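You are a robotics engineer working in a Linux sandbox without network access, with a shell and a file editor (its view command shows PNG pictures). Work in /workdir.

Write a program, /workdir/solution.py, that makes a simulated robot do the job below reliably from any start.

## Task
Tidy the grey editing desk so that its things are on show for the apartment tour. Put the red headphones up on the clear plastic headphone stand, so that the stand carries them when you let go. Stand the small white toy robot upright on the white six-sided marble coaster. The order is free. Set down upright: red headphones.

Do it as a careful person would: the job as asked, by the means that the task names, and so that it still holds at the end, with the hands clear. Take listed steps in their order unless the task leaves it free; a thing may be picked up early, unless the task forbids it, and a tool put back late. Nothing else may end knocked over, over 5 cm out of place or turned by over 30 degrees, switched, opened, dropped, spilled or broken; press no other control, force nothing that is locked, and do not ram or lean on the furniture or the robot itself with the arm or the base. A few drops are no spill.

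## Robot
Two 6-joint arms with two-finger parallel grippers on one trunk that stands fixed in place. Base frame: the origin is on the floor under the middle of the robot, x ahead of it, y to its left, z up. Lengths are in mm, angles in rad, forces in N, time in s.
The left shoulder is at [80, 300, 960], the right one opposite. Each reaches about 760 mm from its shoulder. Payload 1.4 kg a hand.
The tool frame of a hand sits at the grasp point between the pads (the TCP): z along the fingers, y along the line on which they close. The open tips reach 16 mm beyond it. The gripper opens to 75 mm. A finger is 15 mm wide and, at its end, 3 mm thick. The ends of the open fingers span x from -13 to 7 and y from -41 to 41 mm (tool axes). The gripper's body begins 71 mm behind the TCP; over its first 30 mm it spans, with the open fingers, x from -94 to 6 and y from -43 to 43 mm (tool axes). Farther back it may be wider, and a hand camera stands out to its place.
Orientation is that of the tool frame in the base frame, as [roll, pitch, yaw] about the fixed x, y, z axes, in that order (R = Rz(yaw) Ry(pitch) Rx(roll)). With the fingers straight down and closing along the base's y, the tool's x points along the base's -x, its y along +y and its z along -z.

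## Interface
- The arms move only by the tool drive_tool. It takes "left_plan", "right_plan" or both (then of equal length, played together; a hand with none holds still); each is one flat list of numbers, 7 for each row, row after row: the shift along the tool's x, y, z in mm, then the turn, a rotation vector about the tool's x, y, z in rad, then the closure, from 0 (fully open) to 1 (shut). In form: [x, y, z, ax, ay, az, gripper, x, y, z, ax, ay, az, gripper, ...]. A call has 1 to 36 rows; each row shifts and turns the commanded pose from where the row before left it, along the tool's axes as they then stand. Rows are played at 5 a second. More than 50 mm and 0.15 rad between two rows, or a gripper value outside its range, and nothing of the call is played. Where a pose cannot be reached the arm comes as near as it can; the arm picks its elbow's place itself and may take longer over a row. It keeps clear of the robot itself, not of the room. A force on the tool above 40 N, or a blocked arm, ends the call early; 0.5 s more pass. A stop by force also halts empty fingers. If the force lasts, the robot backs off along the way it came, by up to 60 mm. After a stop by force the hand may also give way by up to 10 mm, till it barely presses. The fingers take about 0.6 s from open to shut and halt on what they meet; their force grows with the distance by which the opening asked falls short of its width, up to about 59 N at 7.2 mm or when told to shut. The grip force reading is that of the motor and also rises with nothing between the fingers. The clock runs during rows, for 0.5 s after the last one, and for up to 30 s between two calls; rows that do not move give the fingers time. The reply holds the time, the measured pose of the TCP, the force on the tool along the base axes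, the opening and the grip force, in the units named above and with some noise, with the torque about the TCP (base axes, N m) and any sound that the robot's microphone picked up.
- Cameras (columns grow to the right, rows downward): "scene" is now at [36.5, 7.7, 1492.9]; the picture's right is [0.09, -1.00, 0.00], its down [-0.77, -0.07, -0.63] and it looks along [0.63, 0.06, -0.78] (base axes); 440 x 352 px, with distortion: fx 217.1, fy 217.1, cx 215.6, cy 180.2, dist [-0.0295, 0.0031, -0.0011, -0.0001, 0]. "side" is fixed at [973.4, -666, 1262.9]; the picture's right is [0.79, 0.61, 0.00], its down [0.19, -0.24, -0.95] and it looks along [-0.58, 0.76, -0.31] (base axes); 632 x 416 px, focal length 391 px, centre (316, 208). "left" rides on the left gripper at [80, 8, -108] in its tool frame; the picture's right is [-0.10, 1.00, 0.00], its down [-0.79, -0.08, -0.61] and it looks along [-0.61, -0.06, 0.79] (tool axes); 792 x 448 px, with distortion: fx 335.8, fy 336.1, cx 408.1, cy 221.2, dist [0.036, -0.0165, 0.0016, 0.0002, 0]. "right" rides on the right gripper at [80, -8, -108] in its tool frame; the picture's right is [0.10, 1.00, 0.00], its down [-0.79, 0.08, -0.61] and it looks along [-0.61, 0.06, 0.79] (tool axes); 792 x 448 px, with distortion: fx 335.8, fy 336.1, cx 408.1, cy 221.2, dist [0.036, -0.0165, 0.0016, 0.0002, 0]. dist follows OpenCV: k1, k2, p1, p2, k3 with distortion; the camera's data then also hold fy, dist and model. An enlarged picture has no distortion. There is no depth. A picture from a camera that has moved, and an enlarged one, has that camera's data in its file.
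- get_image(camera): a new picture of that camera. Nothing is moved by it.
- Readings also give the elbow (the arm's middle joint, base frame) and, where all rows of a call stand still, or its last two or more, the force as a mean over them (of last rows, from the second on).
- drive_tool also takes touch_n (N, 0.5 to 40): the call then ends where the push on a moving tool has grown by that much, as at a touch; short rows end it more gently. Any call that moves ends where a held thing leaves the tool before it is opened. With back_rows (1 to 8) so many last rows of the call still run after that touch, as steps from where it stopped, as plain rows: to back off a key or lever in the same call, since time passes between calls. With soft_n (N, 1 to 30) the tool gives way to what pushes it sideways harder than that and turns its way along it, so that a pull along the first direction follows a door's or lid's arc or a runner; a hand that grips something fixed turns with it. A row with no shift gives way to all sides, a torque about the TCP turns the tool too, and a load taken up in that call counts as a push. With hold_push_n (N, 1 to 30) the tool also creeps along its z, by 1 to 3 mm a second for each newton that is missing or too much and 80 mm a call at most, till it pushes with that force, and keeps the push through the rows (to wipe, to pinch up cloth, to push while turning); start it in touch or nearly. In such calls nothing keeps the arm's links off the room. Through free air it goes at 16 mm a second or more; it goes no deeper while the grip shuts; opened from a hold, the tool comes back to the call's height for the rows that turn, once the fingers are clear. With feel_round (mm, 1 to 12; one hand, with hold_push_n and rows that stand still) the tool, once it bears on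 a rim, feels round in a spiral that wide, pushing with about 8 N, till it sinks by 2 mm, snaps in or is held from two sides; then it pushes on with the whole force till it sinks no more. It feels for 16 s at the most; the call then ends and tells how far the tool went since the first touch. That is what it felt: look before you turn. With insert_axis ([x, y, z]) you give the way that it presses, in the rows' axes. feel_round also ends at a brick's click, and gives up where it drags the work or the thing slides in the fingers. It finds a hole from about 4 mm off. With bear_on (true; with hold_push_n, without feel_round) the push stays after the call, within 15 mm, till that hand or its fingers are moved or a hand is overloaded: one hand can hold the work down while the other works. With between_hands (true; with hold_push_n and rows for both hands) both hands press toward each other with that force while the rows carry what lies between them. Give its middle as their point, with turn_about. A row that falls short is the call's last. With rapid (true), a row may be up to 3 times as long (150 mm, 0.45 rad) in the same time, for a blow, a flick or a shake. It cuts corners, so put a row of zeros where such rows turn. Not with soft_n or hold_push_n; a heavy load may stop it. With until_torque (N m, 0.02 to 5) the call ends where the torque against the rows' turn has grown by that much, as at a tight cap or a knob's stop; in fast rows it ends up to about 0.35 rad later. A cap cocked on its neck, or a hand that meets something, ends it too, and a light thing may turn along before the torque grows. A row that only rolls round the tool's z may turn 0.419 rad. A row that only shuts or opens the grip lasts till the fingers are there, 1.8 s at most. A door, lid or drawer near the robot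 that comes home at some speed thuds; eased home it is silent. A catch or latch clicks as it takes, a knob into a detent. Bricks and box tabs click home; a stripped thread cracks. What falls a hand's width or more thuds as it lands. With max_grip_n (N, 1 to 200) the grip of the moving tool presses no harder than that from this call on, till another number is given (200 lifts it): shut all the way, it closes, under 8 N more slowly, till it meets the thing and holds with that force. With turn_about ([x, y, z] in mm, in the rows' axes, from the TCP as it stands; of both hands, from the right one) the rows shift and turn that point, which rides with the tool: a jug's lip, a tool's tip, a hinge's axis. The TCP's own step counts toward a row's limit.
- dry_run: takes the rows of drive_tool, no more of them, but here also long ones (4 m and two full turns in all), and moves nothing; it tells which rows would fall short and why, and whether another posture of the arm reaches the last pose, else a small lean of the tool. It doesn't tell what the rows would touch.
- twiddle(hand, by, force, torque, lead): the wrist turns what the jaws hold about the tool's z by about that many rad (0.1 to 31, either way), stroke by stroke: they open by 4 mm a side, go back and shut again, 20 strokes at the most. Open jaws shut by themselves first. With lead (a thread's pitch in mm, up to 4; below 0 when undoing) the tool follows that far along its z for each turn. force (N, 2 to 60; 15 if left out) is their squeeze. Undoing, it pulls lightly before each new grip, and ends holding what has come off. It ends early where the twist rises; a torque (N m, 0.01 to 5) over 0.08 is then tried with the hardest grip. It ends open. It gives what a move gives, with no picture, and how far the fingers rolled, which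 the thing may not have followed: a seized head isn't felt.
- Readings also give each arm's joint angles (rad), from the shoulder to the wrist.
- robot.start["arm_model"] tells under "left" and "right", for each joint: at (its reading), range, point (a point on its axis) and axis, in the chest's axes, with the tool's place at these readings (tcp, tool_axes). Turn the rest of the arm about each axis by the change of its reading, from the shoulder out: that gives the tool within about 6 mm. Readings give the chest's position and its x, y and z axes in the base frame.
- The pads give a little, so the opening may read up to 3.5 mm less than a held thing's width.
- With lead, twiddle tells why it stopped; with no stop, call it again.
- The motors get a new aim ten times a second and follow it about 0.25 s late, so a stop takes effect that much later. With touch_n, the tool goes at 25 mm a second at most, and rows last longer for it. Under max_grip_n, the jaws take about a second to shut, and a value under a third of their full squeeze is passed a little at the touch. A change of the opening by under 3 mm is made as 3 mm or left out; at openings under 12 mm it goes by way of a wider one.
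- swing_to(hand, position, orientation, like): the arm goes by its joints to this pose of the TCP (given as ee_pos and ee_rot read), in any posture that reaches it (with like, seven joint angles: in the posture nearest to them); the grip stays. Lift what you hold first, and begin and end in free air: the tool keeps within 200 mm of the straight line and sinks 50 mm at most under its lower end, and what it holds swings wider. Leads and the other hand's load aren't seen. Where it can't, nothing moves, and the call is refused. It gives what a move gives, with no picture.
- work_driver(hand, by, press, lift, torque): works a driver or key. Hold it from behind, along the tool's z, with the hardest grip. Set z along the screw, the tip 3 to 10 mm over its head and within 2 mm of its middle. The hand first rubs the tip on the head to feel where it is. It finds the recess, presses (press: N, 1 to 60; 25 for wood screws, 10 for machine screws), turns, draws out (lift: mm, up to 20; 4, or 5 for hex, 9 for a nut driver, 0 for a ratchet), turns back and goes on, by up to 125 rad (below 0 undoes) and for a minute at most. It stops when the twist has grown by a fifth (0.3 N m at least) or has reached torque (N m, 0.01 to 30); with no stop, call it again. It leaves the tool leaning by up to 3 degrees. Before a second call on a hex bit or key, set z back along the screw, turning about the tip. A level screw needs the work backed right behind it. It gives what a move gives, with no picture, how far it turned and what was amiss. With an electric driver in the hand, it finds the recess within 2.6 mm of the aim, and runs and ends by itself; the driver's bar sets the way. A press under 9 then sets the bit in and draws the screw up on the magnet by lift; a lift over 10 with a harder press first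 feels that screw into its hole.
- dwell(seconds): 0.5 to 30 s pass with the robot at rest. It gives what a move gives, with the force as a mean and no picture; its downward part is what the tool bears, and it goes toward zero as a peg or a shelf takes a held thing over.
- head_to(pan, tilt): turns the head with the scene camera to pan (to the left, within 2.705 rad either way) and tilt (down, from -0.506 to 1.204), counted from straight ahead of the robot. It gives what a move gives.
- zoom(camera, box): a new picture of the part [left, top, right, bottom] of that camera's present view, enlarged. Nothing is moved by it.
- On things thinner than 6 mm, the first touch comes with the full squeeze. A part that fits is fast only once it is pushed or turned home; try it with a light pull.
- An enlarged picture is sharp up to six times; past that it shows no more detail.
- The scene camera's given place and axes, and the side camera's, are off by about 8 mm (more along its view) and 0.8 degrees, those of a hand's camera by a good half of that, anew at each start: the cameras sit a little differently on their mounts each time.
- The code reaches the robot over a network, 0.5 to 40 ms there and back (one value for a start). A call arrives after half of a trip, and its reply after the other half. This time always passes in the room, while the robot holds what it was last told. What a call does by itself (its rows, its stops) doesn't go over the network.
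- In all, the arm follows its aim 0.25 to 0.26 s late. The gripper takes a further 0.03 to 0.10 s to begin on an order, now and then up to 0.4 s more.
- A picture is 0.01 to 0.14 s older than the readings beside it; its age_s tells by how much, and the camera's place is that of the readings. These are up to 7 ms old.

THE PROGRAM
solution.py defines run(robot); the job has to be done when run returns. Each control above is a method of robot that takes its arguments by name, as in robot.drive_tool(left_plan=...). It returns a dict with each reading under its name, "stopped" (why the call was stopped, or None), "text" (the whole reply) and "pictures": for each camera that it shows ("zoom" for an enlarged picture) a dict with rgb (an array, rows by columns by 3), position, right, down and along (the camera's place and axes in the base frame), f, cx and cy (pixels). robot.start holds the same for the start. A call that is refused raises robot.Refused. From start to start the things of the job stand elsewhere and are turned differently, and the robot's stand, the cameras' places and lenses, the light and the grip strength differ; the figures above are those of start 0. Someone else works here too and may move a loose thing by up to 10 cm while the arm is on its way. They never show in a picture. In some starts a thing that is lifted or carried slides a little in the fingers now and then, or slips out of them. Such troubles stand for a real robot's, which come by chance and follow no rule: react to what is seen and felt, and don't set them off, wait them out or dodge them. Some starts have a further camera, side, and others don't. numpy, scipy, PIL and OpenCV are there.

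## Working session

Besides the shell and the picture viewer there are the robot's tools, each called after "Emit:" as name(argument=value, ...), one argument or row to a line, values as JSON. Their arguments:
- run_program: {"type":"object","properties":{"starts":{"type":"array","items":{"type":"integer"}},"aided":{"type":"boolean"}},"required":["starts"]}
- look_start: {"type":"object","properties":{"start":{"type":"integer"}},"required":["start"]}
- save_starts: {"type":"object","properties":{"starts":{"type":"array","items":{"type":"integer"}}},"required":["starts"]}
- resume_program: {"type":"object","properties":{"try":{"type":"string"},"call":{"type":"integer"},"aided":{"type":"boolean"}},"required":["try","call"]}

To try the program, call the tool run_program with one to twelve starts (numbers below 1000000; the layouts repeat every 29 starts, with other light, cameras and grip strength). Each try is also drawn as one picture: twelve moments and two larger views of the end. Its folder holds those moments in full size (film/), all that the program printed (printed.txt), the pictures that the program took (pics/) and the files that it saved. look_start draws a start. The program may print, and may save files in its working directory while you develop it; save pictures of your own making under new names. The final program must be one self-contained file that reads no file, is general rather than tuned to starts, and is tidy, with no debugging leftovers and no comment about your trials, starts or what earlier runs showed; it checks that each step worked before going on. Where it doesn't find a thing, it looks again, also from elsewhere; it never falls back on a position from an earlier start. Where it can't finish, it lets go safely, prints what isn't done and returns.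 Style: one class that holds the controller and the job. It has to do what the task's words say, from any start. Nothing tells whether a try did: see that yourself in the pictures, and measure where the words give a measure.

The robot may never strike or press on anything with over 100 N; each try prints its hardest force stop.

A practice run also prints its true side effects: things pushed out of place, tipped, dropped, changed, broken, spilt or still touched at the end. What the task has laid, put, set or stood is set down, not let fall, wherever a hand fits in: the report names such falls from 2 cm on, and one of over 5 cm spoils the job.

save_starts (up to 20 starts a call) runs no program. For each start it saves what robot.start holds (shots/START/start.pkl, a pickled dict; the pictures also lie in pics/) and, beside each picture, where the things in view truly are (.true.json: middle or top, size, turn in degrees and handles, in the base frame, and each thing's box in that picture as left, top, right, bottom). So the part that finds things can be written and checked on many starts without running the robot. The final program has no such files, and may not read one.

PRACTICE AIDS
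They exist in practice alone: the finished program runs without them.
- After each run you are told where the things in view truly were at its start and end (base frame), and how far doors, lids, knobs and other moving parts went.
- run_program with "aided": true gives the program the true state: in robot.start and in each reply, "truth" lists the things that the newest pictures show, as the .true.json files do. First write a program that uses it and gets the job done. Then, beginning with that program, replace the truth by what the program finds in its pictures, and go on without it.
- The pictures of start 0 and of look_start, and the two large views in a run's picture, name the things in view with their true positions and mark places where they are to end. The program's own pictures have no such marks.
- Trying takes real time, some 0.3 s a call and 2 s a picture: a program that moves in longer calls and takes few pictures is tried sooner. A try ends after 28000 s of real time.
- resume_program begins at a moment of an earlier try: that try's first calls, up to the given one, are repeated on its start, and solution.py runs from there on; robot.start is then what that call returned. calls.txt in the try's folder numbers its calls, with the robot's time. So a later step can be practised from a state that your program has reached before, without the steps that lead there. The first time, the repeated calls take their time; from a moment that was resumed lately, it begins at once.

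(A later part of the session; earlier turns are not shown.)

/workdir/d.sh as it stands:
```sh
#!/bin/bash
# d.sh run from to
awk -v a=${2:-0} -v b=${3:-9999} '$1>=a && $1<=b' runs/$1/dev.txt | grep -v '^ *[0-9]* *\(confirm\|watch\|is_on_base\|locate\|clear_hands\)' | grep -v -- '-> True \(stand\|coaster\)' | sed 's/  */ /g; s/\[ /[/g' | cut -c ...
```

```bash
cd /workdir && ./d.sh 010_start19 60 150 220| grep -v 'search stand'
```

```text
 61 -> True headphones [754.5 -308.9 905.9] yaw 63 tilt 0.4 TRUE [753. -321. 904.] yaw 63 tilt 0
 62 search toy 24 0.84 [714.7 148.2 917.6] yaw -93 tilt 0.8 TRUE [709. 136. 917.] yaw -93 tilt 0 0.2s
 62 -> True toy [714.8 148.2 917.5] yaw -93 tilt 0.8 TRUE [709. 136. 917.] yaw -93 tilt 0
 62 -> False off [16.9 285.2 98.5]
 62 plan toy
 62 -> left g0 stop [537.4 -55.3 808. ] yaw -149 tilt 0.0
 62 pick toy left
 62 travel left
 63 drive left 14 t=62 [580.1 157.5 974.8] F [-5.8, 2.8, -0.6] gap 75.0 
 64 sight left toy 42 20
 65 search fingers 4 0.69 [2.7 2.6 -7.1] yaw 0 tilt 0.2 0.1s
 65 search toy 30 0.82 [717.4 152.4 908.2] yaw -92 tilt 2.2 TRUE [709. 136. 917.] yaw -93 tilt 0 0.4s
 65 -> [714.8 148.2 917. ] yaw -92 tilt 0.0 bias [1.1 10.4 2.9] lean [-0.4 -2. 0.8] mount 0.69
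 66 drive left 7 t=64 [647.1 149.2 979.6] F [-7.6, 2.8, -1.5] gap 75.0 
 66 sight left toy 15 15
 67 search fingers 4 0.67 [2.6 2.5 -7.2] yaw 0 tilt 0.3 0.1s
 67 search toy 30 0.75 [714.8 149.6 916. ] yaw -91 tilt 0.8 TRUE [709. 136. 917.] yaw -93 tilt 0 0.3s
 67 -> [714.8 148.2 917. ] yaw -91 tilt 0.0 bias [0.2 8.9 3. ] lean [-0.4 -2.7 0.9] mount 0.69
 68 drive left 4 t=66 [677.7 149.6 964.2] F [-7.3, 1.7, -0.5] gap 75.0 
 68 sight left toy 12 10
 69 search fingers 4 0.68 [2.7 2.3 -7.3] yaw 0 tilt 0.3 0.1s
 69 search toy 30 0.75 [714.1 147.6 916.4] yaw -91 tilt 0.3 TRUE [709. 136. 917.] yaw -93 tilt 0 0.3s
 69 -> [714.8 148.2 917. ] yaw -91 tilt 0.0 bias [1. 9.7 3.7] lean [-0.3 -2.6 0.7] mount 0.69
 70 drive left 4 t=68 [710.2 147.1 946.3] F [-8.6, 2.8, -1.3] gap 75.0 
 71 drive left 4 t=70 [710.7 147. 946.8] F [-5.5, 1.4, -0.5] gap 52.6 
 71 put_aside
 71 draw_clear
 72 drive left 4 t=72 [701.8 148.9 949.3] F [1.7, -0.2, -3.2] gap 52.6 load [704.7 150.5 919.4] yaw -91 tilt 2.5 TRUE [700. 139. 918.] yaw -92 tilt 3 
 73 drive left 4 t=73 [700.1 147.7 974.3] F [0.2, -0.7, -3.4] gap 52.6 load [703.7 149. 944.4] yaw -91 tilt 1.0 TRUE [699. 139. 943.] yaw -92 tilt 1 
 73 carry
 75 search toy 17 0.71 [702.4 147.7 944.3] yaw -91 tilt 0.8 TRUE [699. 139. 943.] yaw -92 tilt 1 0.2s
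 76 drive left 8 t=76 [601.9 31.7 984. ] F [10.4, -2.2, -0.3] gap 52.6 load [600.4 25.6 954.6] yaw -122 tilt 11.3 TRUE [598. 18. 952.] yaw -124 tilt 10 
 78 search toy 17 0.66 [600.5 25.8 954.4] yaw -122 tilt 11.4 TRUE [598. 18. 952.] yaw -124 tilt 10 0.2s
 79 drive left 8 t=78 [535.7 -53.9 896.3] F [0.5, 0.8, 1.4] gap 52.6 load [537.5 -55.7 866.2] yaw -149 tilt 1.5 TRUE [535. -63. 864.] yaw -151 tilt 3 
 81 search toy 17 0.65 [537.5 -56.7 865.7] yaw -150 tilt 1.2 TRUE [535. -63. 864.] yaw -151 tilt 3 0.2s
 81 -> [537.4 -55.3 808. ] yaw -149 tilt 0.0
 81 set_down
 82 drive left 5 t=80 [535.5 -54.6 852.5] F [-1.5, 0.2, 1.6] gap 52.6 load [537. -57.7 821.9] yaw -150 tilt 0.5 TRUE [534. -66. 820.] yaw -151 tilt 2 
 84 search toy 17 0.61 [537.1 -57.6 822. ] yaw -150 tilt 0.5 TRUE [534. -66. 820.] yaw -151 tilt 2 0.2s
 84 lower 808.0
 85 drive left 1 t=81 [535.4 -54.8 845.2] F [0.0, -1.4, 0.5] gap 52.6 load [537. -57.8 814.7] yaw -150 tilt 0.5 TRUE [534. -66. 813.] yaw -151 tilt 2 
 86 drive left 1 t=82 [536. -55.2 840.9] F [-2.0, 0.2, 2.4] gap 52.6 load [537.7 -58.3 810.4] yaw -150 tilt 0.7 TRUE [534. -66. 809.] yaw -151 tilt 2 
 87 drive left 1 t=82 [538.9 -56.9 840.3] F [-0.7, -0.5, 3.9] gap 52.6 load [541. -60.4 809.9] yaw -150 tilt 1.8 TRUE [537. -69. 809.] yaw -151 tilt 2 
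 88 drive left 1 t=83 [539.9 -58.8 840.4] F [-0.7, 0.2, 2.9] gap 52.6 load [542.3 -62.7 810. ] yaw -150 tilt 2.7 TRUE [539. -71. 809.] yaw -152 tilt 3 
 88 let_go
 89 drive left 4 t=85 [540.1 -59.1 840.2] F [-1.3, 0.3, 2.1] gap 74.8 
 90 drive left 8 t=87 [508.2 -2.6 882.4] F [4.2, -2.5, -1.9] gap 74.8 
 90 survey toy
 90 travel left
 91 drive left 17 t=91 [330.4 327. 974.1] F [2.9, -2.0, -0.7] gap 74.8 
 94 -> True headphones [754.8 -308.9 905.5] yaw 63 tilt 0.5 TRUE [753. -321. 904.] yaw 63 tilt 0
 95 search toy 24 0.68 [543.9 -58.2 809.2] yaw -152 tilt 1.2 TRUE [541. -72. 808.] yaw -152 tilt 0 0.2s
 95 search toy 144 0.24 [556.8 -59.4 789.3] yaw 119 tilt 89.4 TRUE [541. -72. 808.] yaw -152 tilt 0 0.4s
 95 search toy 24 0.69 [541.3 -57.9 812.8] yaw -152 tilt 1.2 TRUE [541. -72. 808.] yaw -152 tilt 0 0.2s
 95 -> True toy [543.8 -58.2 809.3] yaw -152 tilt 1.2 TRUE [541. -72. 808.] yaw -152 tilt 0
 95 -> False off [-154. 78.8 -9.8]
 95 plan toy
 95 -> right g48 stop None
 95 pick toy right
 95 travel right
 96 drive right 13 t=95 [423.3 -122.9 865. ] F [-1.9, -1.3, 3.1] gap 74.8 
 97 sight right toy 42 45
 98 search fingers 4 0.65 [-1. -0.5 1.7] yaw 0 tilt 0.2 0.1s
 98 search toy 30 0.49 [548.1 -58.8 803.3] yaw -155 tilt 2.9 TRUE [541. -72. 808.] yaw -152 tilt 0 0.3s
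 98 -> [543.8 -58.2 808. ] yaw -155 tilt 0.0 bias [-0.6 12.4 15.4] lean [-0.5 0.6 -0.7] mount 0.72
 99 drive right 7 t=98 [482.4 -85.5 868.1] F [-5.0, -3.8, 2.2] gap 74.8 
 99 sight right toy 15 15
100 search fingers 4 0.62 [-1.1 -0.5 1.9] yaw 0 tilt 0.2 0.1s
100 search toy 30 0.50 [541.9 -60.9 811.6] yaw -150 tilt 0.9 TRUE [541. -72. 808.] yaw -152 tilt 0 0.3s
100 -> [543.8 -58.2 808. ] yaw -150 tilt 0.0 bias [2. 14.6 12.3] lean [-0.8 1. 0. ] mount 0.72
101 drive right 3 t=99 [510.8 -76.6 853.6] F [-6.2, -1.7, 3.8] gap 74.8 
101 sight right toy 12 10
102 search fingers 4 0.63 [-1.2 -0.7 1.6] yaw 0 tilt 0.3 0.1s
102 search toy 30 0.45 [547.3 -60. 808.3] yaw -150 tilt 2.1 TRUE [541. -72. 808.] yaw -152 tilt 0 0.3s
102 -> [543.8 -58.2 808. ] yaw -150 tilt 0.0 bias [-2.9 15.7 10.6] lean [-0.8 -1.1 -0. ] mount 0.72
103 drive right 4 t=101 [541.6 -59.6 837.8] F [-4.5, -2.6, 2.0] gap 74.8 
104 drive right 4 t=104 [541.1 -59.4 836.7] F [-1.3, -1.1, 2.0] gap 41.2 
104 draw_clear
105 drive right 4 t=106 [531.8 -64.3 855. ] F [3.1, 1.5, -2.9] gap 41.2 load [534.1 -63.3 826.3] yaw -150 tilt 1.0 TRUE [531. -77. 826.] yaw -152 tilt 1 
106 drive right 2 t=106 [532. -64.3 865.3] F [1.9, 1.1, -2.9] gap 41.2 load [534.4 -63.2 836.6] yaw -150 tilt 0.7 TRUE [531. -77. 836.] yaw -153 tilt 1 
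106 carry
108 search toy 17 0.43 [534.8 -64.2 837.5] yaw -153 tilt 3.5 TRUE [531. -77. 836.] yaw -153 tilt 1 0.2s
108 XX watch the toy can't be made out in the hand
108 XX carry the toy can't be made out in the hand
108 draw_clear
108 carry
110 search toy 17 0.43 [535. -64.3 837.5] yaw -153 tilt 4.3 TRUE [531. -77. 836.] yaw -153 tilt 1 0.2s
110 XX watch the toy can't be made out in the hand
110 XX carry the toy can't be made out in the hand
110 put_aside
110 draw_clear
110 carry
112 search toy 17 0.43 [534.8 -64.2 837.5] yaw -153 tilt 3.5 TRUE [531. -77. 836.] yaw -153 tilt 1 0.2s
113 drive right 1 t=108 [533.3 -60.6 870.8] F [-1.4, -1.3, -3.7] gap 41.2 load [535.7 -59.5 842.1] yaw -150 tilt 0.7 TRUE [533. -76. 841.] yaw -152 tilt 1 
115 search toy 17 0.42 [536.5 -60.7 842.9] yaw -152 tilt 4.0 TRUE [533. -76. 841.] yaw -152 tilt 1 0.2s
115 -> [537.4 -55.3 808. ] yaw -149 tilt 0.0
115 set_down
116 drive right 3 t=110 [536.6 -53.8 863.1] F [-1.2, -1.6, 1.6] gap 41.2 load [539.7 -52.4 834.4] yaw -149 tilt 0.8 TRUE [537. -68. 834.] yaw -152 tilt 1 
117 drive right 2 t=110 [537.1 -54.3 853.9] F [0.4, 0.1, 1.4] gap 41.2 load [540. -52.9 825.2] yaw -149 tilt 0.5 TRUE [537. -68. 825.] yaw -152 tilt 1 
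119 search toy 17 0.42 [540.9 -54.8 826.7] yaw -152 tilt 1.0 TRUE [537. -68. 825.] yaw -152 tilt 1 0.2s
119 lower 808.0
120 drive right 1 t=111 [536.8 -54.8 846.9] F [0.2, 0.4, 1.5] gap 41.2 load [539.7 -53.4 818.2] yaw -149 tilt 0.5 TRUE [537. -68. 818.] yaw -152 tilt 1 
121 drive right 1 t=112 [535.6 -55. 840.8] F [0.6, -0.2, 1.6] gap 41.2 load [538.5 -53.6 812.1] yaw -149 tilt 0.5 TRUE [536. -69. 812.] yaw -152 tilt 1 
122 drive right 1 t=113 [536.1 -53.7 836.9] F [-3.3, -1.3, 2.7] gap 41.2 load [539.2 -52.3 808.2] yaw -149 tilt 0.8 TRUE [537. -68. 808.] yaw -152 tilt 1 
123 drive right 1 t=114 [538.6 -53.3 837.1] F [-0.1, -0.3, 2.1] gap 41.2 load [542.2 -51.7 808.5] yaw -149 tilt 1.9 TRUE [540. -67. 809.] yaw -152 tilt 2 
123 let_go
124 drive right 4 t=115 [538.6 -53.3 836.8] F [-0.7, -1.0, 2.6] gap 75.0 
125 drive right 8 t=117 [480.6 -85.9 882.4] F [4.0, 2.6, -3.9] gap 75.0 
125 survey toy
125 travel right
126 drive right 14 t=121 [330.4 -356.5 968.5] F [-3.6, 1.0, -3.5] gap 75.0 
129 -> True headphones [754.7 -308.9 905.7] yaw 63 tilt 0.5 TRUE [753. -321. 904.] yaw 63 tilt 0
130 search toy 24 0.68 [544.3 -52.8 809.2] yaw -151 tilt 1.2 TRUE [541. -66. 808.] yaw -152 tilt 0 0.2s
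130 search toy 144 0.23 [557.2 -53.2 789.1] yaw -66 tilt 89.6 TRUE [541. -66. 808.] yaw -152 tilt 0 0.4s
130 search toy 24 0.69 [541.7 -52.5 812.7] yaw -151 tilt 1.3 TRUE [541. -66. 808.] yaw -152 tilt 0 0.2s
130 -> True toy [544.2 -52.8 809.3] yaw -151 tilt 1.2 TRUE [541. -66. 808.] yaw -152 tilt 0
130 -> False off [-153.7 84.2 -9.8]
130 plan toy
130 -> right g48 stop None
130 pick toy right
130 travel right
131 drive right 12 t=125 [423.8 -119.9 865.2] F [-3.0, -1.2, 3.3] gap 75.0 
132 sight right toy 42 45
133 search fingers 4 0.64 [-1.1 -0.3 1.8] yaw 0 tilt 0.2 0.1s
133 search toy 30 0.54 [539.3 -48.7 807.7] yaw -153 tilt 2.6 TRUE [541. -66. 808.] yaw -152 tilt 0 0.3s
133 -> [544.2 -52.8 808. ] yaw -153 tilt 0.0 bias [3.9 13.5 16.7] lean [-0.4 1.4 -0.6] mount 0.72
134 drive right 6 t=127 [483.2 -82.4 867.8] F [-3.6, -2.0, 2.0] gap 75.0 
134 sight right toy 15 15
135 search fingers 4 0.61 [-1. -0.5 1.7] yaw 0 tilt 0.2 0.1s
135 search toy 30 0.49 [544.1 -56.1 812.4] yaw -151 tilt 1.2 TRUE [541. -66. 808.] yaw -152 tilt 0 0.3s
135 -> [544.2 -52.8 808. ] yaw -151 tilt 0.0 bias [5.1 17.2 13.7] lean [-0.5 2.6 -0.5] mount 0.72
136 drive right 3 t=129 [510.4 -70. 852.7] F [-3.3, -0.3, 3.2] gap 75.0 
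136 sight right toy 12 10
137 search fingers 4 0.62 [-1.1 -0.3 1.8] yaw 0 tilt 0.2 0.1s
137 search toy 30 0.48 [550.9 -53.3 808.6] yaw -154 tilt 3.0 TRUE [541. -66. 808.] yaw -152 tilt 0 0.3s
137 -> [544.2 -52.8 808. ] yaw -154 tilt 0.0 bias [-3.5 16.6 10.8] lean [-0.5 -0.4 -0.4] mount 0.72
138 drive right 4 t=131 [542.8 -53.1 839. ] F [-5.2, -3.8, 2.1] gap 75.0 
139 drive right 1 t=131 [541.6 -53.9 836. ] F [-0.5, -1.1, -0.6] gap 75.0 
140 drive right 4 t=134 [541.6 -54.7 835.3] F [-4.1, -1.6, 1.0] gap 41.2 
140 draw_clear
141 drive right 4 t=135 [531.4 -59. 851.3] F [5.0, 2.2, -4.9] gap 41.2 load [533.3 -57.4 823.9] yaw -154 tilt 1.6 TRUE [532. -75. 823.] yaw -155 tilt 2 
142 drive right 2 t=136 [532.3 -58.6 863.6] F [5.4, 1.4, -3.9] gap 41.2 load [534.7 -56.8 836.3] yaw -154 tilt 0.4 TRUE [533. -74. 836.] yaw -155 tilt 0 
142 carry
144 search toy 17 0.43 [536. -59.9 837.3] yaw -156 tilt 5.4 TRUE [533. -74. 836.] yaw -155 tilt 0 0.2s
144 XX watch the toy can't be made out in the hand
144 XX carry the toy can't be made out in the hand
144 draw_clear
144 carry
146 search toy 17 0.43 [536. -60. 837.2] yaw -156 tilt 5.0 TRUE [533. -74. 836.] yaw -155 tilt 0 0.2s
146 XX watch the toy can't be made out in the hand
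146 XX carry the toy can't be made out in the hand
146 put_aside
146 draw_clear
146 carry
148 search toy 17 0.43 [536. -60.1 837.2] yaw -157 tilt 5.3 TRUE [533. -74. 836.] yaw -155 tilt 0 0.2s
149 drive right 1 t=138 [532. -59. 872.4] F [-4.8, -0.6, -1.2] gap 41.2 load [534.2 -56.9 845.1] yaw -150 tilt 0.5 TRUE [532. -73. 845.] yaw -151 tilt 1 
```

```bash
cd /workdir && ls && wc -l src/* && cat build.sh d.sh && cat src/head.txt src/a_geometry.py
```

```text
__pycache__
aided_v1.py
build.sh
bundle.py
d.sh
data.py
dev.py
ed.py
fingers.pkl
kin.py
lay.py
mock.py
mont.py
phones.pkl
pics
room.pkl
runs
shapes_dev.py
shots
show.py
solution.py
src
stand.pkl
start0
summ.py
t1.py
t2.py
tl.py
toy.pkl
util.py
v
  122 src/a_geometry.py
   88 src/b_shapes.py
  208 src/c_vision.py
  146 src/d_arm.py
  678 src/e_controller.py
    5 src/head.txt
   57 src/z_dev.py
 1304 total
#!/bin/bash
# build.sh [dev]
cd /workdir
python - "$1" <<'P'
import sys,glob
t=[open(f).read().strip('\n') for f in sorted(glob.glob('src/[a-e]_*.py'))]
s=open('src/head.txt').read()+t[0]+'\n\n\n'+'\n\n\n'.join(t[1:])+'\n'
if sys.argv[1]: s+='\n\n'+open('src/z_dev.py').read()
if sys.argv[1] not in('','dev'): s+='\n\n'+open('src/%s.py'%sys.argv[1]).read()
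open('solution.py','w').write(s)
P
python -m py_compile solution.py && wc -l solution.py
#!/bin/bash
# d.sh run from to
awk -v a=${2:-0} -v b=${3:-9999} '$1>=a && $1<=b' runs/$1/dev.txt | grep -v '^ *[0-9]* *\(confirm\|watch\|is_on_base\|locate\|clear_hands\)' | grep -v -- '-> True \(stand\|coaster\)' | sed 's/  */ /g; s/\[ /[/g' | cut -c1-${4:-200}
"""Hangs the red headphones on the clear stand and stands the toy robot on the marble coaster.

Things are found by fitting the edges of simple shapes to the camera pictures. Grasps and routes are
planned with the arms' kinematics, and each step is checked by sight or feel before the next begins.
Lengths are in mm."""
import contextlib
import itertools
import math

import cv2
import numpy as np
from scipy.spatial import ConvexHull
from scipy.spatial.transform import Rotation

X, Y, Z = np.eye(3)


# ---------------------------------------------------------------- poses

def turn(axis, degrees):
    return Rotation.from_rotvec(np.radians(degrees) * np.asarray(axis, float)).as_matrix()


def pose(place=(0, 0, 0), axes=np.eye(3)):
    T = np.eye(4)
    T[:3, :3], T[:3, 3] = axes, place
    return T


def inverse(T):
    return pose(-T[:3, :3].T @ T[:3, 3], T[:3, :3].T)


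def apply(T, points):
    return np.asarray(points, float) @ T[:3, :3].T + T[:3, 3]


def shifted(T, by):
    return pose(T[:3, 3] + by, T[:3, :3])


def difference(A, B):
    """The shift (mm) and rotation vector (rad) that take pose B to pose A, in base axes."""
    return np.r_[A[:3, 3] - B[:3, 3], Rotation.from_matrix(A[:3, :3] @ B[:3, :3].T).as_rotvec()]


def moved(T, step):
    return pose(T[:3, 3] + step[:3], Rotation.from_rotvec(step[3:]).as_matrix() @ T[:3, :3])


def turned(T, axis, degrees, about):
    R = turn(axis, degrees)
    return pose(about - R @ about, R) @ T


def apart(A, B):
    """How far apart two poses are in mm, with a turn counted at arm's length."""
    step = difference(A, B)
    return max(np.linalg.norm(step[:3]), 260 * np.linalg.norm(step[3:]))


def between(A, B, share, pivot=np.eye(4)):
    """The pose that share of the way from A to B, on which a pivot riding on them goes straight."""
    return moved(A @ pivot, share * difference(B @ pivot, A @ pivot)) @ inverse(pivot)


def path_through(poses, pivot):
    path = [poses[0]]
    for A, B in zip(poses, poses[1:]):
        count = int(apart(A, B) / 18) + 1
        path += [between(A, B, k / count, pivot) for k in range(1, count + 1)]
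    return path


def milestones(path):
    return np.cumsum([0] + [apart(A, B) + 1e-6 for A, B in zip(path, path[1:])])


def paced(path, speed):
    """Poses along a path that ease in and out and are at most so many mm apart."""
    along = milestones(path)
    t = np.linspace(0, 1, int(1.35 * along[-1] / speed) + 2)[1:]
    marks = np.interp((t - 0.35 * np.sin(math.tau * t) / math.tau) * along[-1], along, range(len(path)))
    return [between(path[k], path[k + 1], mark - k)
            for mark, k in zip(marks, np.minimum(marks.astype(int), len(path) - 2))]


def heading(v):
    return np.degrees(np.arctan2(v[1], v[0]))


def tilt(T):
    return np.degrees(np.arccos(np.clip(T[2, 2], -1, 1)))


def pointing(azimuth, pitch):
    """Tool axes with the fingers pitched down by so many degrees and closing level."""
    return turn(Z, azimuth) @ turn(Y, 90 + pitch)


# ---------------------------------------------------------------- shapes
# A shape is a list of convex parts: (corners, face planes, look, group).

def part(points, look, group=None):
    points = np.asarray(points, float)
    planes = np.unique(ConvexHull(points).equations.round(3), axis=0)
    return points, planes, look, group or object()


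def block(centre, size, rounding=0.0):
    """The corners of a box, with rounded edges if asked for."""
    signs = np.array([(i, j, k) for i in (-1, 1) for j in (-1, 1) for k in (-1, 1)])
    corner = np.asarray(size) / 2 - rounding
    if rounding:
        ways = np.array([(i, j, k) for i in (0, 1) for j in (0, 1) for k in (0, 1)][1:])
        corner = corner + rounding * ways / np.linalg.norm(ways, axis=1)[:, None]
    return centre + (signs[:, None] * np.atleast_2d(corner)).reshape(-1, 3)


def ring(centre, a, b, count=16):
    """Points round an ellipse with the half axes a and b."""
    t = np.arange(count)[:, None] * 2 * np.pi / count
    return centre + np.cos(t) * a + np.sin(t) * b


def drum(start, end, a, b, count=16):
    return np.r_[ring(start, a, b, count), ring(end, a, b, count)]
```

```bash
cd /workdir && cat src/e_controller.py | head -420
```

```text
# ---------------------------------------------------------------- the job
BASES = {"headphones": "stand", "toy": "coaster"}
SQUEEZE = {"headphones": 200, "toy": 30}
RELEASE_GAP = {"headphones": 56, "toy": OPEN}
HEAD_TURNS = [(-0.1, 0.85), (0.15, 0.8), (-0.3, 0.95)]
PARKS = {"left": pose((330, 330, 980), pointing(5, 60)), "right": pose((330, -360, 970), pointing(-10, 60))}
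LOOKOUTS = {"right": pose((560, -380, 1090), pointing(25, 80)), "left": pose((450, 130, 1060), pointing(-20, 75))}
HUNG = 25       # the middle of the hung headphones above that of the stand
STOOD = 53.5    # the middle of the standing toy above that of the coaster
LIFT = 28       # the height at which the band passes over the stand's plate
CROWN, SLOT = 95 * Z, -95 * Z    # on the headphones: under the band's top, and between the cups
FIRM, LOOSE = (20, 20, 2, 1.5, 1.5, 10), (15, 15, 10, 8, 8, 10)
SEEN, PLAIN = 0.55, 0.7    # shares of its edges by which a thing counts as seen, and as beyond doubt


class DeskTidier:
    """Hangs the headphones on their stand and stands the toy on its coaster.

    All poses are in the frame of the head camera, levelled by the furniture. A step that does not
    work out raises RuntimeError; the job then gets its hands clear, looks again and starts anew."""

    def __init__(self, robot):
        self.robot, self.reading = robot, robot.start
        chest = pose(robot.start["chest position"], np.array(robot.start["chest axes"]).T)
        self.arms = {hand: as_arm(robot.start["arm_model"][hand], chest, side) for hand, side in SIDES.items()}
        self.aim = {hand: self.read(hand) for hand in SIDES}
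        self.closure = dict.fromkeys(SIDES, 0.0)
        self.lean = {hand: pose() for hand in SIDES}
        self.bias = np.zeros(3)
        self.mounts = {camera: (pose(), 0.0) for camera in ("scene", *SIDES)}
        self.scene = self.room = None
        self.things = {}
        self.hand = self.held = self.grip = None

    # ------------------------------------------------------------ readings

    def call(self, control, **arguments):
        try:
            reply = getattr(self.robot, control)(**arguments)
        except self.robot.Refused as refusal:
            raise RuntimeError(f"{control} was refused: {refusal}") from refusal
        if "left_ee_pos" in reply:
            self.reading = reply
        return reply

    def read(self, hand):
        axes = Rotation.from_euler("xyz", self.reading[hand + "_ee_rot"]).as_matrix()
        return pose(self.reading[hand + "_ee_pos"], axes)

    def tool(self, hand):
        """Where the tool is, once its reading is put right by what the cameras have shown."""
        return shifted(self.read(hand) @ self.lean[hand], self.bias)

    def as_read(self, hand, T):
        return shifted(T, -self.bias) @ inverse(self.lean[hand])

    def joints(self, hand):
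        return np.array(self.reading[hand + "_joint angles"])[JOINTS]

    def gap(self, hand):
        return self.reading[hand + "_finger_gap"]

    def load(self):
        return self.tool(self.hand) @ self.grip

    def arm_parts(self, hand):
        return arm_shape(self.arms[hand], self.joints(hand), self.tool(hand), self.gap(hand))

    # ------------------------------------------------------------ moving

    def drive(self, hand, poses, relax=False, **options):
        """Plays one row for each pose. The command keeps the lead over the soft arm that it has now;
        with relax, that lead fades out."""
        lead = difference(self.aim[hand], self.read(hand))
        aims = [self.aim[hand]] + [moved(self.as_read(hand, T), lead * (max(0, 0.75 - k / 4) if relax else 1))
                                   for k, T in enumerate(poses)]
        steps = [difference(inverse(A) @ B, pose()) for A, B in zip(aims, aims[1:])]
        for first in range(0, len(steps), 36):
            rows = [float(v) for step in steps[first:first + 36] for v in (*step, self.closure[hand])]
            reply = self.call("drive_tool", **{hand + "_plan": rows}, **options)
            short = reply["stopped"] or "out of reach" in reply["text"]
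            self.aim[hand] = self.read(hand) if short else aims[first + len(rows) // 7]
            if self.held and self.gap(self.hand) < 12:
                name, self.held = self.held, None
                raise RuntimeError(f"the {name} slipped out of the fingers")
            if reply["stopped"]:
                raise RuntimeError(f"the {hand} arm was stopped: {reply['stopped']}")
            if short:
                return

    def pivot(self):
        return pose(self.grip[:3, 3]) if self.held else pose()

    def glide(self, hand, goal, speed=15, relax=False):
        self.drive(hand, paced(path_through([self.tool(hand), goal], self.pivot()), speed), relax)

    def settle(self, hand, goal, tolerance, speed=15):
        """Goes straight to a pose and makes up for sag and friction. Gives the distance left."""
        for _ in range(4):
            self.glide(hand, goal, speed)
            left = np.linalg.norm(((self.tool(hand) - goal) @ self.pivot())[:3, 3])
            if left < tolerance:
                break
        return left

    def set_fingers(self, hand, closure, **options):
        self.closure[hand] = closure
        self.drive(hand, [self.tool(hand)] * 4, **options)

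    def obstacles(self, hand, without=None):
        other = next(h for h in SIDES if h != hand)
        placed = [(SHAPES[name], T) for name, T in self.things.items() if name != without]
        return as_obstacles(placed + [(FURNITURE + FARTHER_FURNITURE, self.room),
                                      ([part(p, "plain") for p, in self.arm_parts(other)], pose())])

    def room_at(self, hand, T, obstacles):
        """How far the arm and its load keep from the obstacles; minus infinity if out of reach."""
        q = solve(self.arms[hand], self.as_read(hand, T), 0.02)
        if q is None:
            return -np.inf
        balls = arm_balls(self.arms[hand], q, T, self.gap(hand))
        if self.held:
            balls = np.r_[balls, surface_balls(self.held, T @ self.grip)]
        return clearance(balls, obstacles)

    def detours(self, hand, start, goal):
        """Lists of poses from start to goal, the short ones that keep a load low over the desk first."""
        arm, chance, found = self.arms[hand], np.random.default_rng(0), []
        first, last = self.joints(hand), solve(arm, self.as_read(hand, goal), 0)
        for k in range(400):
            size, vias = 10 + k / 3, []
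            for share in ((0.5,), (0.3, 0.7))[k % 2]:
                T = between(start, goal, share, self.pivot())
                if k % 4 > 1 and last is not None:
                    T = shifted(forward(arm, first + share * (last - first))[0], self.bias)
                vias.append(moved(T, chance.normal(0, 1, 6) * size / (1, 1, 1, 350, 350, 350)))
            _, depth, height = apply(inverse(self.room), [(T @ self.pivot())[:3, 3] for T in vias]).T
            risk = height.max() / 2 + 2 * max(0, DESK_FRONT + 90 - depth.min())
            found.append((milestones([start, *vias, goal])[-1] + bool(self.held) * risk, [start, *vias, goal]))
        return [poses for _, poses in sorted(found, key=lambda entry: entry[0])]

    def route(self, hand, goal):
        """A free path to a pose. It may begin and end near things, as long as it draws away."""
        start, obstacles = self.tool(hand), self.obstacles(hand)
        first, last = (self.room_at(hand, T, obstacles) - 3 for T in (start, goal))

        def is_free(poses, margin):
            if any(self.room_at(hand, T, obstacles) < min(margin, first, last) for T in poses[1:-1]):
                return False
            path = path_through(poses, self.pivot())
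            along = milestones(path)
            needed = np.minimum(max(first, -10) + 0.2 * along, last + 0.2 * (along[-1] - along))
            return all(self.room_at(hand, path[k], obstacles) > min(margin, needed[k])
                       for k in sorted(range(1, len(path)), key=lambda k: k % 4))

        if is_free([start, goal], 25):
            return path_through([start, goal], self.pivot())
        for margin, poses in itertools.product((25, 12), self.detours(hand, start, goal)):
            if is_free(poses, margin):
                return path_through(poses, self.pivot())
        raise RuntimeError(f"the {hand} arm finds no free way")

    def travel(self, hand, goal):
        self.drive(hand, paced(self.route(hand, goal), 32), relax=True)
        if apart(self.tool(hand), goal) > 45:
            raise RuntimeError(f"the {hand} arm did not arrive")

    # ------------------------------------------------------------ looking

    def scene_view(self, points=None):
        """A view from the head without the arms, enlarged round these points if any are given."""
        if points is None:
            picture = self.call("get_image", camera="scene")["pictures"]["scene"]
        else:
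            pixels, size = project(self.scene, pose(), points), np.array(self.scene["open"].shape[::-1])
            half = np.clip(np.ptp(pixels, axis=0) / 2 + 8, size / 12, size / 2)
            middle = np.clip((pixels.min(0) + pixels.max(0)) / 2, half, size - half)
            box = [int(v) for v in (*(middle - half), *(middle + half))]
            picture = self.call("zoom", camera="scene", box=box)["pictures"]["zoom"]
        view = as_view(picture)
        view["camera"] = view["camera"] @ self.mounts["scene"][0]
        for hand in SIDES:
            view = covered(view, self.arm_parts(hand), pose(), view["f"] / 80)
        return view

    def close_view(self, *placed):
        return self.scene_view(np.concatenate([apply(T, p[0]) for name, T in placed for p in SHAPES[name]]))

    def hand_view(self, hand):
        """A view from a hand. The open fingers in it show how the camera sits on its mount."""
        view = as_view(self.call("get_image", camera=hand)["pictures"][hand])
        given = inverse(self.read(hand)) @ view["camera"]
        if self.gap(hand) > OPEN - 5:
            upper = dict(view, camera=given, open=view["open"] * (np.arange(len(view["open"])) < 320)[:, None])
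            guesses = [(pose(z * Z), lattice(X, Y, 12, 1.5)) for z in (-6, -2, 2, 6)]
            fingers, score = search(fingers_shape(self.gap(hand)), upper, guesses, (4, 4, 4, 0.5, 0.5, 0.5), 3)
            if score > max(0.5, self.mounts[hand][1]):
                self.mounts[hand] = inverse(given) @ inverse(fingers) @ given, score
        view["camera"] = self.tool(hand) @ given @ self.mounts[hand][0]
        return covered(view, self.arm_parts(hand), pose(), 5)

    def find_room(self):
        """Finds the desk and the monitor on it, and levels the head camera by them."""
        guesses = [(pose(axes=turn(Z, a)), lattice(X, Y, 180, 8)) for a in np.arange(-63, -26, 1.5)]
        for pan, nod in HEAD_TURNS:
            self.call("head_to", pan=pan, tilt=nod)
            view = self.scene_view()
            found, score = search(FURNITURE, view, guesses, (30, 30, 12, 1, 1, 3), 1, 4, 500)
            if score > 0.5:
                self.room = pose((*found[:2, 3], 0), turn(Z, heading(found[:3, 0])))
                self.scene = dict(view, camera=self.room @ inverse(found) @ view["camera"])
                self.mounts["scene"] = inverse(view["camera"]) @ self.scene["camera"], score
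                return
        raise RuntimeError("the desk can't be made out")

    def grounded(self, name, points):
        """These points, put down on what lies under them."""
        x, y, _ = apply(inverse(self.room), points).T
        level = np.where((y > RISER_FRONT) & (x < RISER_END), RISER, DESK)
        level[np.hypot(x - FOOT_MIDDLE[0], y - FOOT_MIDDLE[1]) < FOOT_RADIUS] = FOOT
        if name == "toy" and "coaster" in self.things:
            level[np.linalg.norm(points[:, :2] - self.things["coaster"][:2, 3], axis=1) < 52] = DESK + 11
        return np.c_[points[:, :2], level]

    def rested(self, name, T):
        """The resting pose that is close to this pose, or None."""
        for axes, height, _ in RESTS[name]:
            up, place = T[:3, :3] @ axes[2], self.grounded(name, T[None, :3, 3])[0] + height * Z
            if up[2] > math.cos(math.radians(9)) and abs(place[2] - T[2, 3]) < 22:
                return pose(place, Rotation.from_rotvec(np.cross(up, Z)).as_matrix() @ T[:3, :3])
        return None

    def without_others(self, view, name, near):
        """The view with what stands in front of a place left out."""
        placed = {**self.things, **({self.held: self.load()} if self.held else {})}
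        eye = view["camera"][:3, 3]
        for other in set(BASES) & set(placed) - {name}:
            if np.linalg.norm(placed[other][:3, 3] - eye) < np.linalg.norm(near - eye) + 60:
                view = covered(view, SHAPES[other], placed[other], view["f"] / 250)
        return view

    def seek(self, name, view, patches):
        """Looks for a thing over some patches of spots, first in the likeliest ways to lie."""
        def guesses(rests):
            return [(pose(height * Z, turn(Z, yaw) @ axes), spots)
                    for axes, height, yaws in rests for yaw in yaws for spots in patches]

        rests = RESTS[name]
        rounds = [(guesses(rests[:1]), FIRM), (guesses(rests[1:]), FIRM)]
        if name == "headphones" and "stand" in self.things:
            hook = self.things["stand"][:3, 3] + HUNG * Z
            rounds.append(([(pose(hook, turn(Z, heading(hook) + yaw)), lattice(X, Y, 24, 4))
                            for yaw in range(0, 181, 6)], LOOSE))
        if name in BASES:
            rounds.append((guesses(rests[:1] + LEANS.get(name, [])), LOOSE))
        best = None, 0.0
        for tried, spread in rounds:
            T, score = search(SHAPES[name], view, tried, spread, count=70)
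            if score > best[1] + 0.04 * (spread is LOOSE):
                best = T, score
            if best[1] > PLAIN:
                break
        return best

    def confirm(self, name, near, view=None):
        """Looks closely for a thing near a pose, and notes where it is if it's there."""
        view = self.without_others(view or self.close_view((name, near)), name, near[:3, 3])
        rested = self.rested(name, near)
        T, score = fit(SHAPES[name], *((near, view, LOOSE) if rested is None else (rested, view, FIRM)))
        if score < PLAIN or name == "toy":
            other = self.seek(name, view, [self.grounded(name, near[:3, 3] + lattice(X, Y, 24, 3))])
            if other[1] > score + 0.02:
                T, score = other
        if score > SEEN:
            self.things[name] = T
        return score > SEEN

    def outlooks(self):
        """Views of the desk: all of it, its parts, and then from the hands."""
        for xs in ((100, DESK_END), (-60, 300), (200, 550), (450, DESK_END)):
            yield self.scene_view(apply(self.room, span(xs, (DESK_FRONT, 640), (DESK, RISER + 60))))
        for hand in () if self.held else LOOKOUTS:
            self.travel(hand, LOOKOUTS[hand])
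            view = self.hand_view(hand)
            self.travel(hand, PARKS[hand])
            yield view

    def locate(self, name):
        """Finds a thing where it was last seen, or else anywhere on the desk."""
        if name in self.things and self.confirm(name, self.things[name]):
            return
        self.things.pop(name, None)
        grid = np.mgrid[-60:DESK_END:5, DESK_FRONT:700:5, 0:1].reshape(3, -1).T
        spots = self.grounded(name, apply(self.room, grid))
        for view in self.outlooks():
            shown = spots[in_sight(view, project(view, pose(), spots + 30 * Z))]
            T, score = self.seek(name, view, np.array_split(shown, 3))
            if score > 0.42 and self.confirm(name, T):
                return
            if score > PLAIN:
                self.things[name] = T
                return
        raise RuntimeError(f"the {name} can't be found")

    def sight(self, hand, name, doubt, trust):
        """Sees a thing from a hand, up to doubt (mm) from its known place. What it is off by goes to
        put the hand's pose right if it is less than trust. Tells whether that was so."""
        view, known = self.hand_view(hand), self.things[name]
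        faces = (known, known @ pose(axes=turn(Z, 180))) if name == "toy" else (known,)
        guesses = [(shifted(turned(face, Z, yaw, known[:3, 3]), z * Z), lattice(X, Y, doubt, 3))
                   for face in faces for yaw in (-14, -7, 0, 7, 14) for z in (-doubt / 3, 0, doubt / 3)]
        T, score = search(SHAPES[name], view, guesses, (15, 15, 15, 4, 4, 6), 3, 8)
        if score < 0.45:
            raise RuntimeError(f"the {name} is not where it was seen")
        in_hand, rested = inverse(self.tool(hand)) @ T, self.rested(name, T)
        stayed = np.linalg.norm((T - known)[:2, 3]) < trust
        if rested is not None:
            lean = self.lean[hand] @ pose(axes=(in_hand @ inverse(rested) @ self.tool(hand))[:3, :3].T)
            if Rotation.from_matrix(lean[:3, :3]).magnitude() < 0.12:
                self.lean[hand] = lean
            off = (*known[:2, 3], rested[2, 3]) - (self.tool(hand) @ in_hand)[:3, 3]
            self.bias += off * (stayed, stayed, 1)
        self.things[name] = self.tool(hand) @ in_hand
        return stayed

    def check_grip(self, view):
        """Measures how the held thing sits in the fingers: it may have slid or turned in them."""
        tool, load = self.tool(self.hand), self.load()
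        if self.held == "toy":
            view, factor, shifts = self.hand_view(self.hand), 4, lattice(tool[:3, 0], tool[:3, 2], 26, 2)
        else:
            factor, shifts = 2, lattice(*view["camera"][:3, :2].T, 32, 4)
        guesses = [(turned(load, tool[:3, 1], angle, tool[:3, 3]), shifts) for angle in range(-48, 49, 6)]
        T, score = search(SHAPES[self.held], view, guesses, (6, 6, 6, 4, 4, 4), factor, 4)
        if score < 0.45:
            raise RuntimeError(f"the {self.held} can't be made out in the hand")
        self.grip = inverse(tool) @ T

    def watch(self):
        """Looks again at the held thing and at its base. Gives how far either has shifted."""
        base = BASES[self.held]
        grip, stood = self.grip, self.things[base]
        view = self.close_view((base, stood), *[(self.held, self.load())] * (self.held == "headphones"))
        self.check_grip(view)
        if not self.confirm(base, stood, view):
            view = self.without_others(view, base, stood[:3, 3])
            edges = project(view, stood, outline(SHAPES[base], stood, view, 100)[0])
            if in_sight(view, edges).mean() > 0.45:
                self.locate(base)
        return max(apart(grip, self.grip) / 2, np.linalg.norm((self.things[base] - stood)[:3, 3]))

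    # ------------------------------------------------------------ planning

    def reaches(self, hand, T):
        return solve(self.arms[hand], self.as_read(hand, T), 0.07) is not None

    def effort(self, hand, poses, gaps, obstacles):
        """The cost of having the hand at these poses; infinite if one is out of reach or too tight."""
        if not all(self.reaches(hand, T) for T in poses):
            return np.inf
        arm, cost = self.arms[hand], 0
        for T, gap in zip(poses, gaps):
            q = solve(arm, self.as_read(hand, T), 0)
            balls = arm_balls(arm, q, T, gap)
            free = min(clearance(balls[:6], obstacles) + 6, clearance(balls[6:], obstacles))
            if free < 6:
                return np.inf
            cost = max(cost, strain(arm, self.as_read(hand, T), q) + 5 * max(0, 1 - free / 25) ** 2)
        return cost

    def approach(self, hand, G):
        """The poses that lead to a grasp. The far ones lean toward the arm if it can't reach them."""
        left = turn(Z, heading(G[:3, 3] - self.arms[hand]["points"][0]))[:, 1]
        poses = []
        for place, leans in (((30, 0, -130), (0, 10, 20, 30)), ((0, 0, -70), (0, 8, 16)), ((0, 0, -38), (0,))):
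            tried = [turned(G @ pose(place), left, -lean, G[:3, 3]) for lean in leans]
            poses.append(next((T for T in tried if self.reaches(hand, T)), tried[0]))
        return poses + [G]

    def takings(self, T, ways, obstacles):
        """Those ways (cost, hand, grasp, opening) by which a thing at T can be taken, best first."""
        found = []
        for cost, hand, grasp, opening in ways:
            if self.reaches(hand, T @ grasp):
                poses = self.approach(hand, T @ grasp) + [shifted(T @ grasp, 30 * Z)]
                cost += self.effort(hand, poses, [OPEN] * 4 + [opening], obstacles[hand])
                found.append((cost, hand, grasp, opening))
        return sorted((way for way in found if way[0] < np.inf), key=lambda way: way[0])

    def hover(self, name, goal):
        """Where the held thing waits before it is hung or stood at its goal."""
        if name == "headphones" and tilt(goal) < 45:
            return shifted(goal, LIFT * Z + 105 * goal[:3, 1])
        return shifted(goal, 40 * Z)

    def ends(self, name, hand, grip):
        """The poses, with their costs, in which a thing may end on its base."""
        middle = self.things[BASES[name]][:3, 3]
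        if name == "headphones":
            best = heading(middle - self.scene["camera"][:3, 3]) + 90 - 15 * SIDES[hand]
            return [((yaw / 12) ** 2, pose(middle + HUNG * Z, turn(Z, best + yaw))) for yaw in range(-36, 37, 6)]
        inward = turn(Z, heading(self.arms[hand]["points"][0] - middle))[:, 0]
        return [(inset / 10 + abs(tip), pose(middle + STOOD * Z + inset * inward,
                                            turn(Z, yaw) @ turn(grip[1, :3], tip)))
                for yaw in range(0, 360, 10) for inset in (0, 8, 16) for tip in (0, -5, 5)]

    def best_end(self, name, hand, grip, opening, ends, obstacles):
        """The least cost and the pose among these ends for a thing that is held like this."""
        best, grasp = (np.inf, None), inverse(grip)
        for cost, goal in sorted(ends, key=lambda end: end[0]):
            if cost < best[0] and self.reaches(hand, goal @ grasp):
                hover, G = self.hover(name, goal), goal @ grasp
                cost += self.effort(hand, [hover @ grasp, shifted(G, LIFT * Z), G, G @ pose(-75 * Z)],
                                    [opening] * 2 + [RELEASE_GAP[name]] * 2, obstacles)
                if cost < best[0] and clearance(surface_balls(name, hover), obstacles) > 12:
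                    best = cost, goal
        return best

    def stopovers(self, name, near):
        """Poses, with their costs, in which a thing can rest on a free part of the desk."""
```

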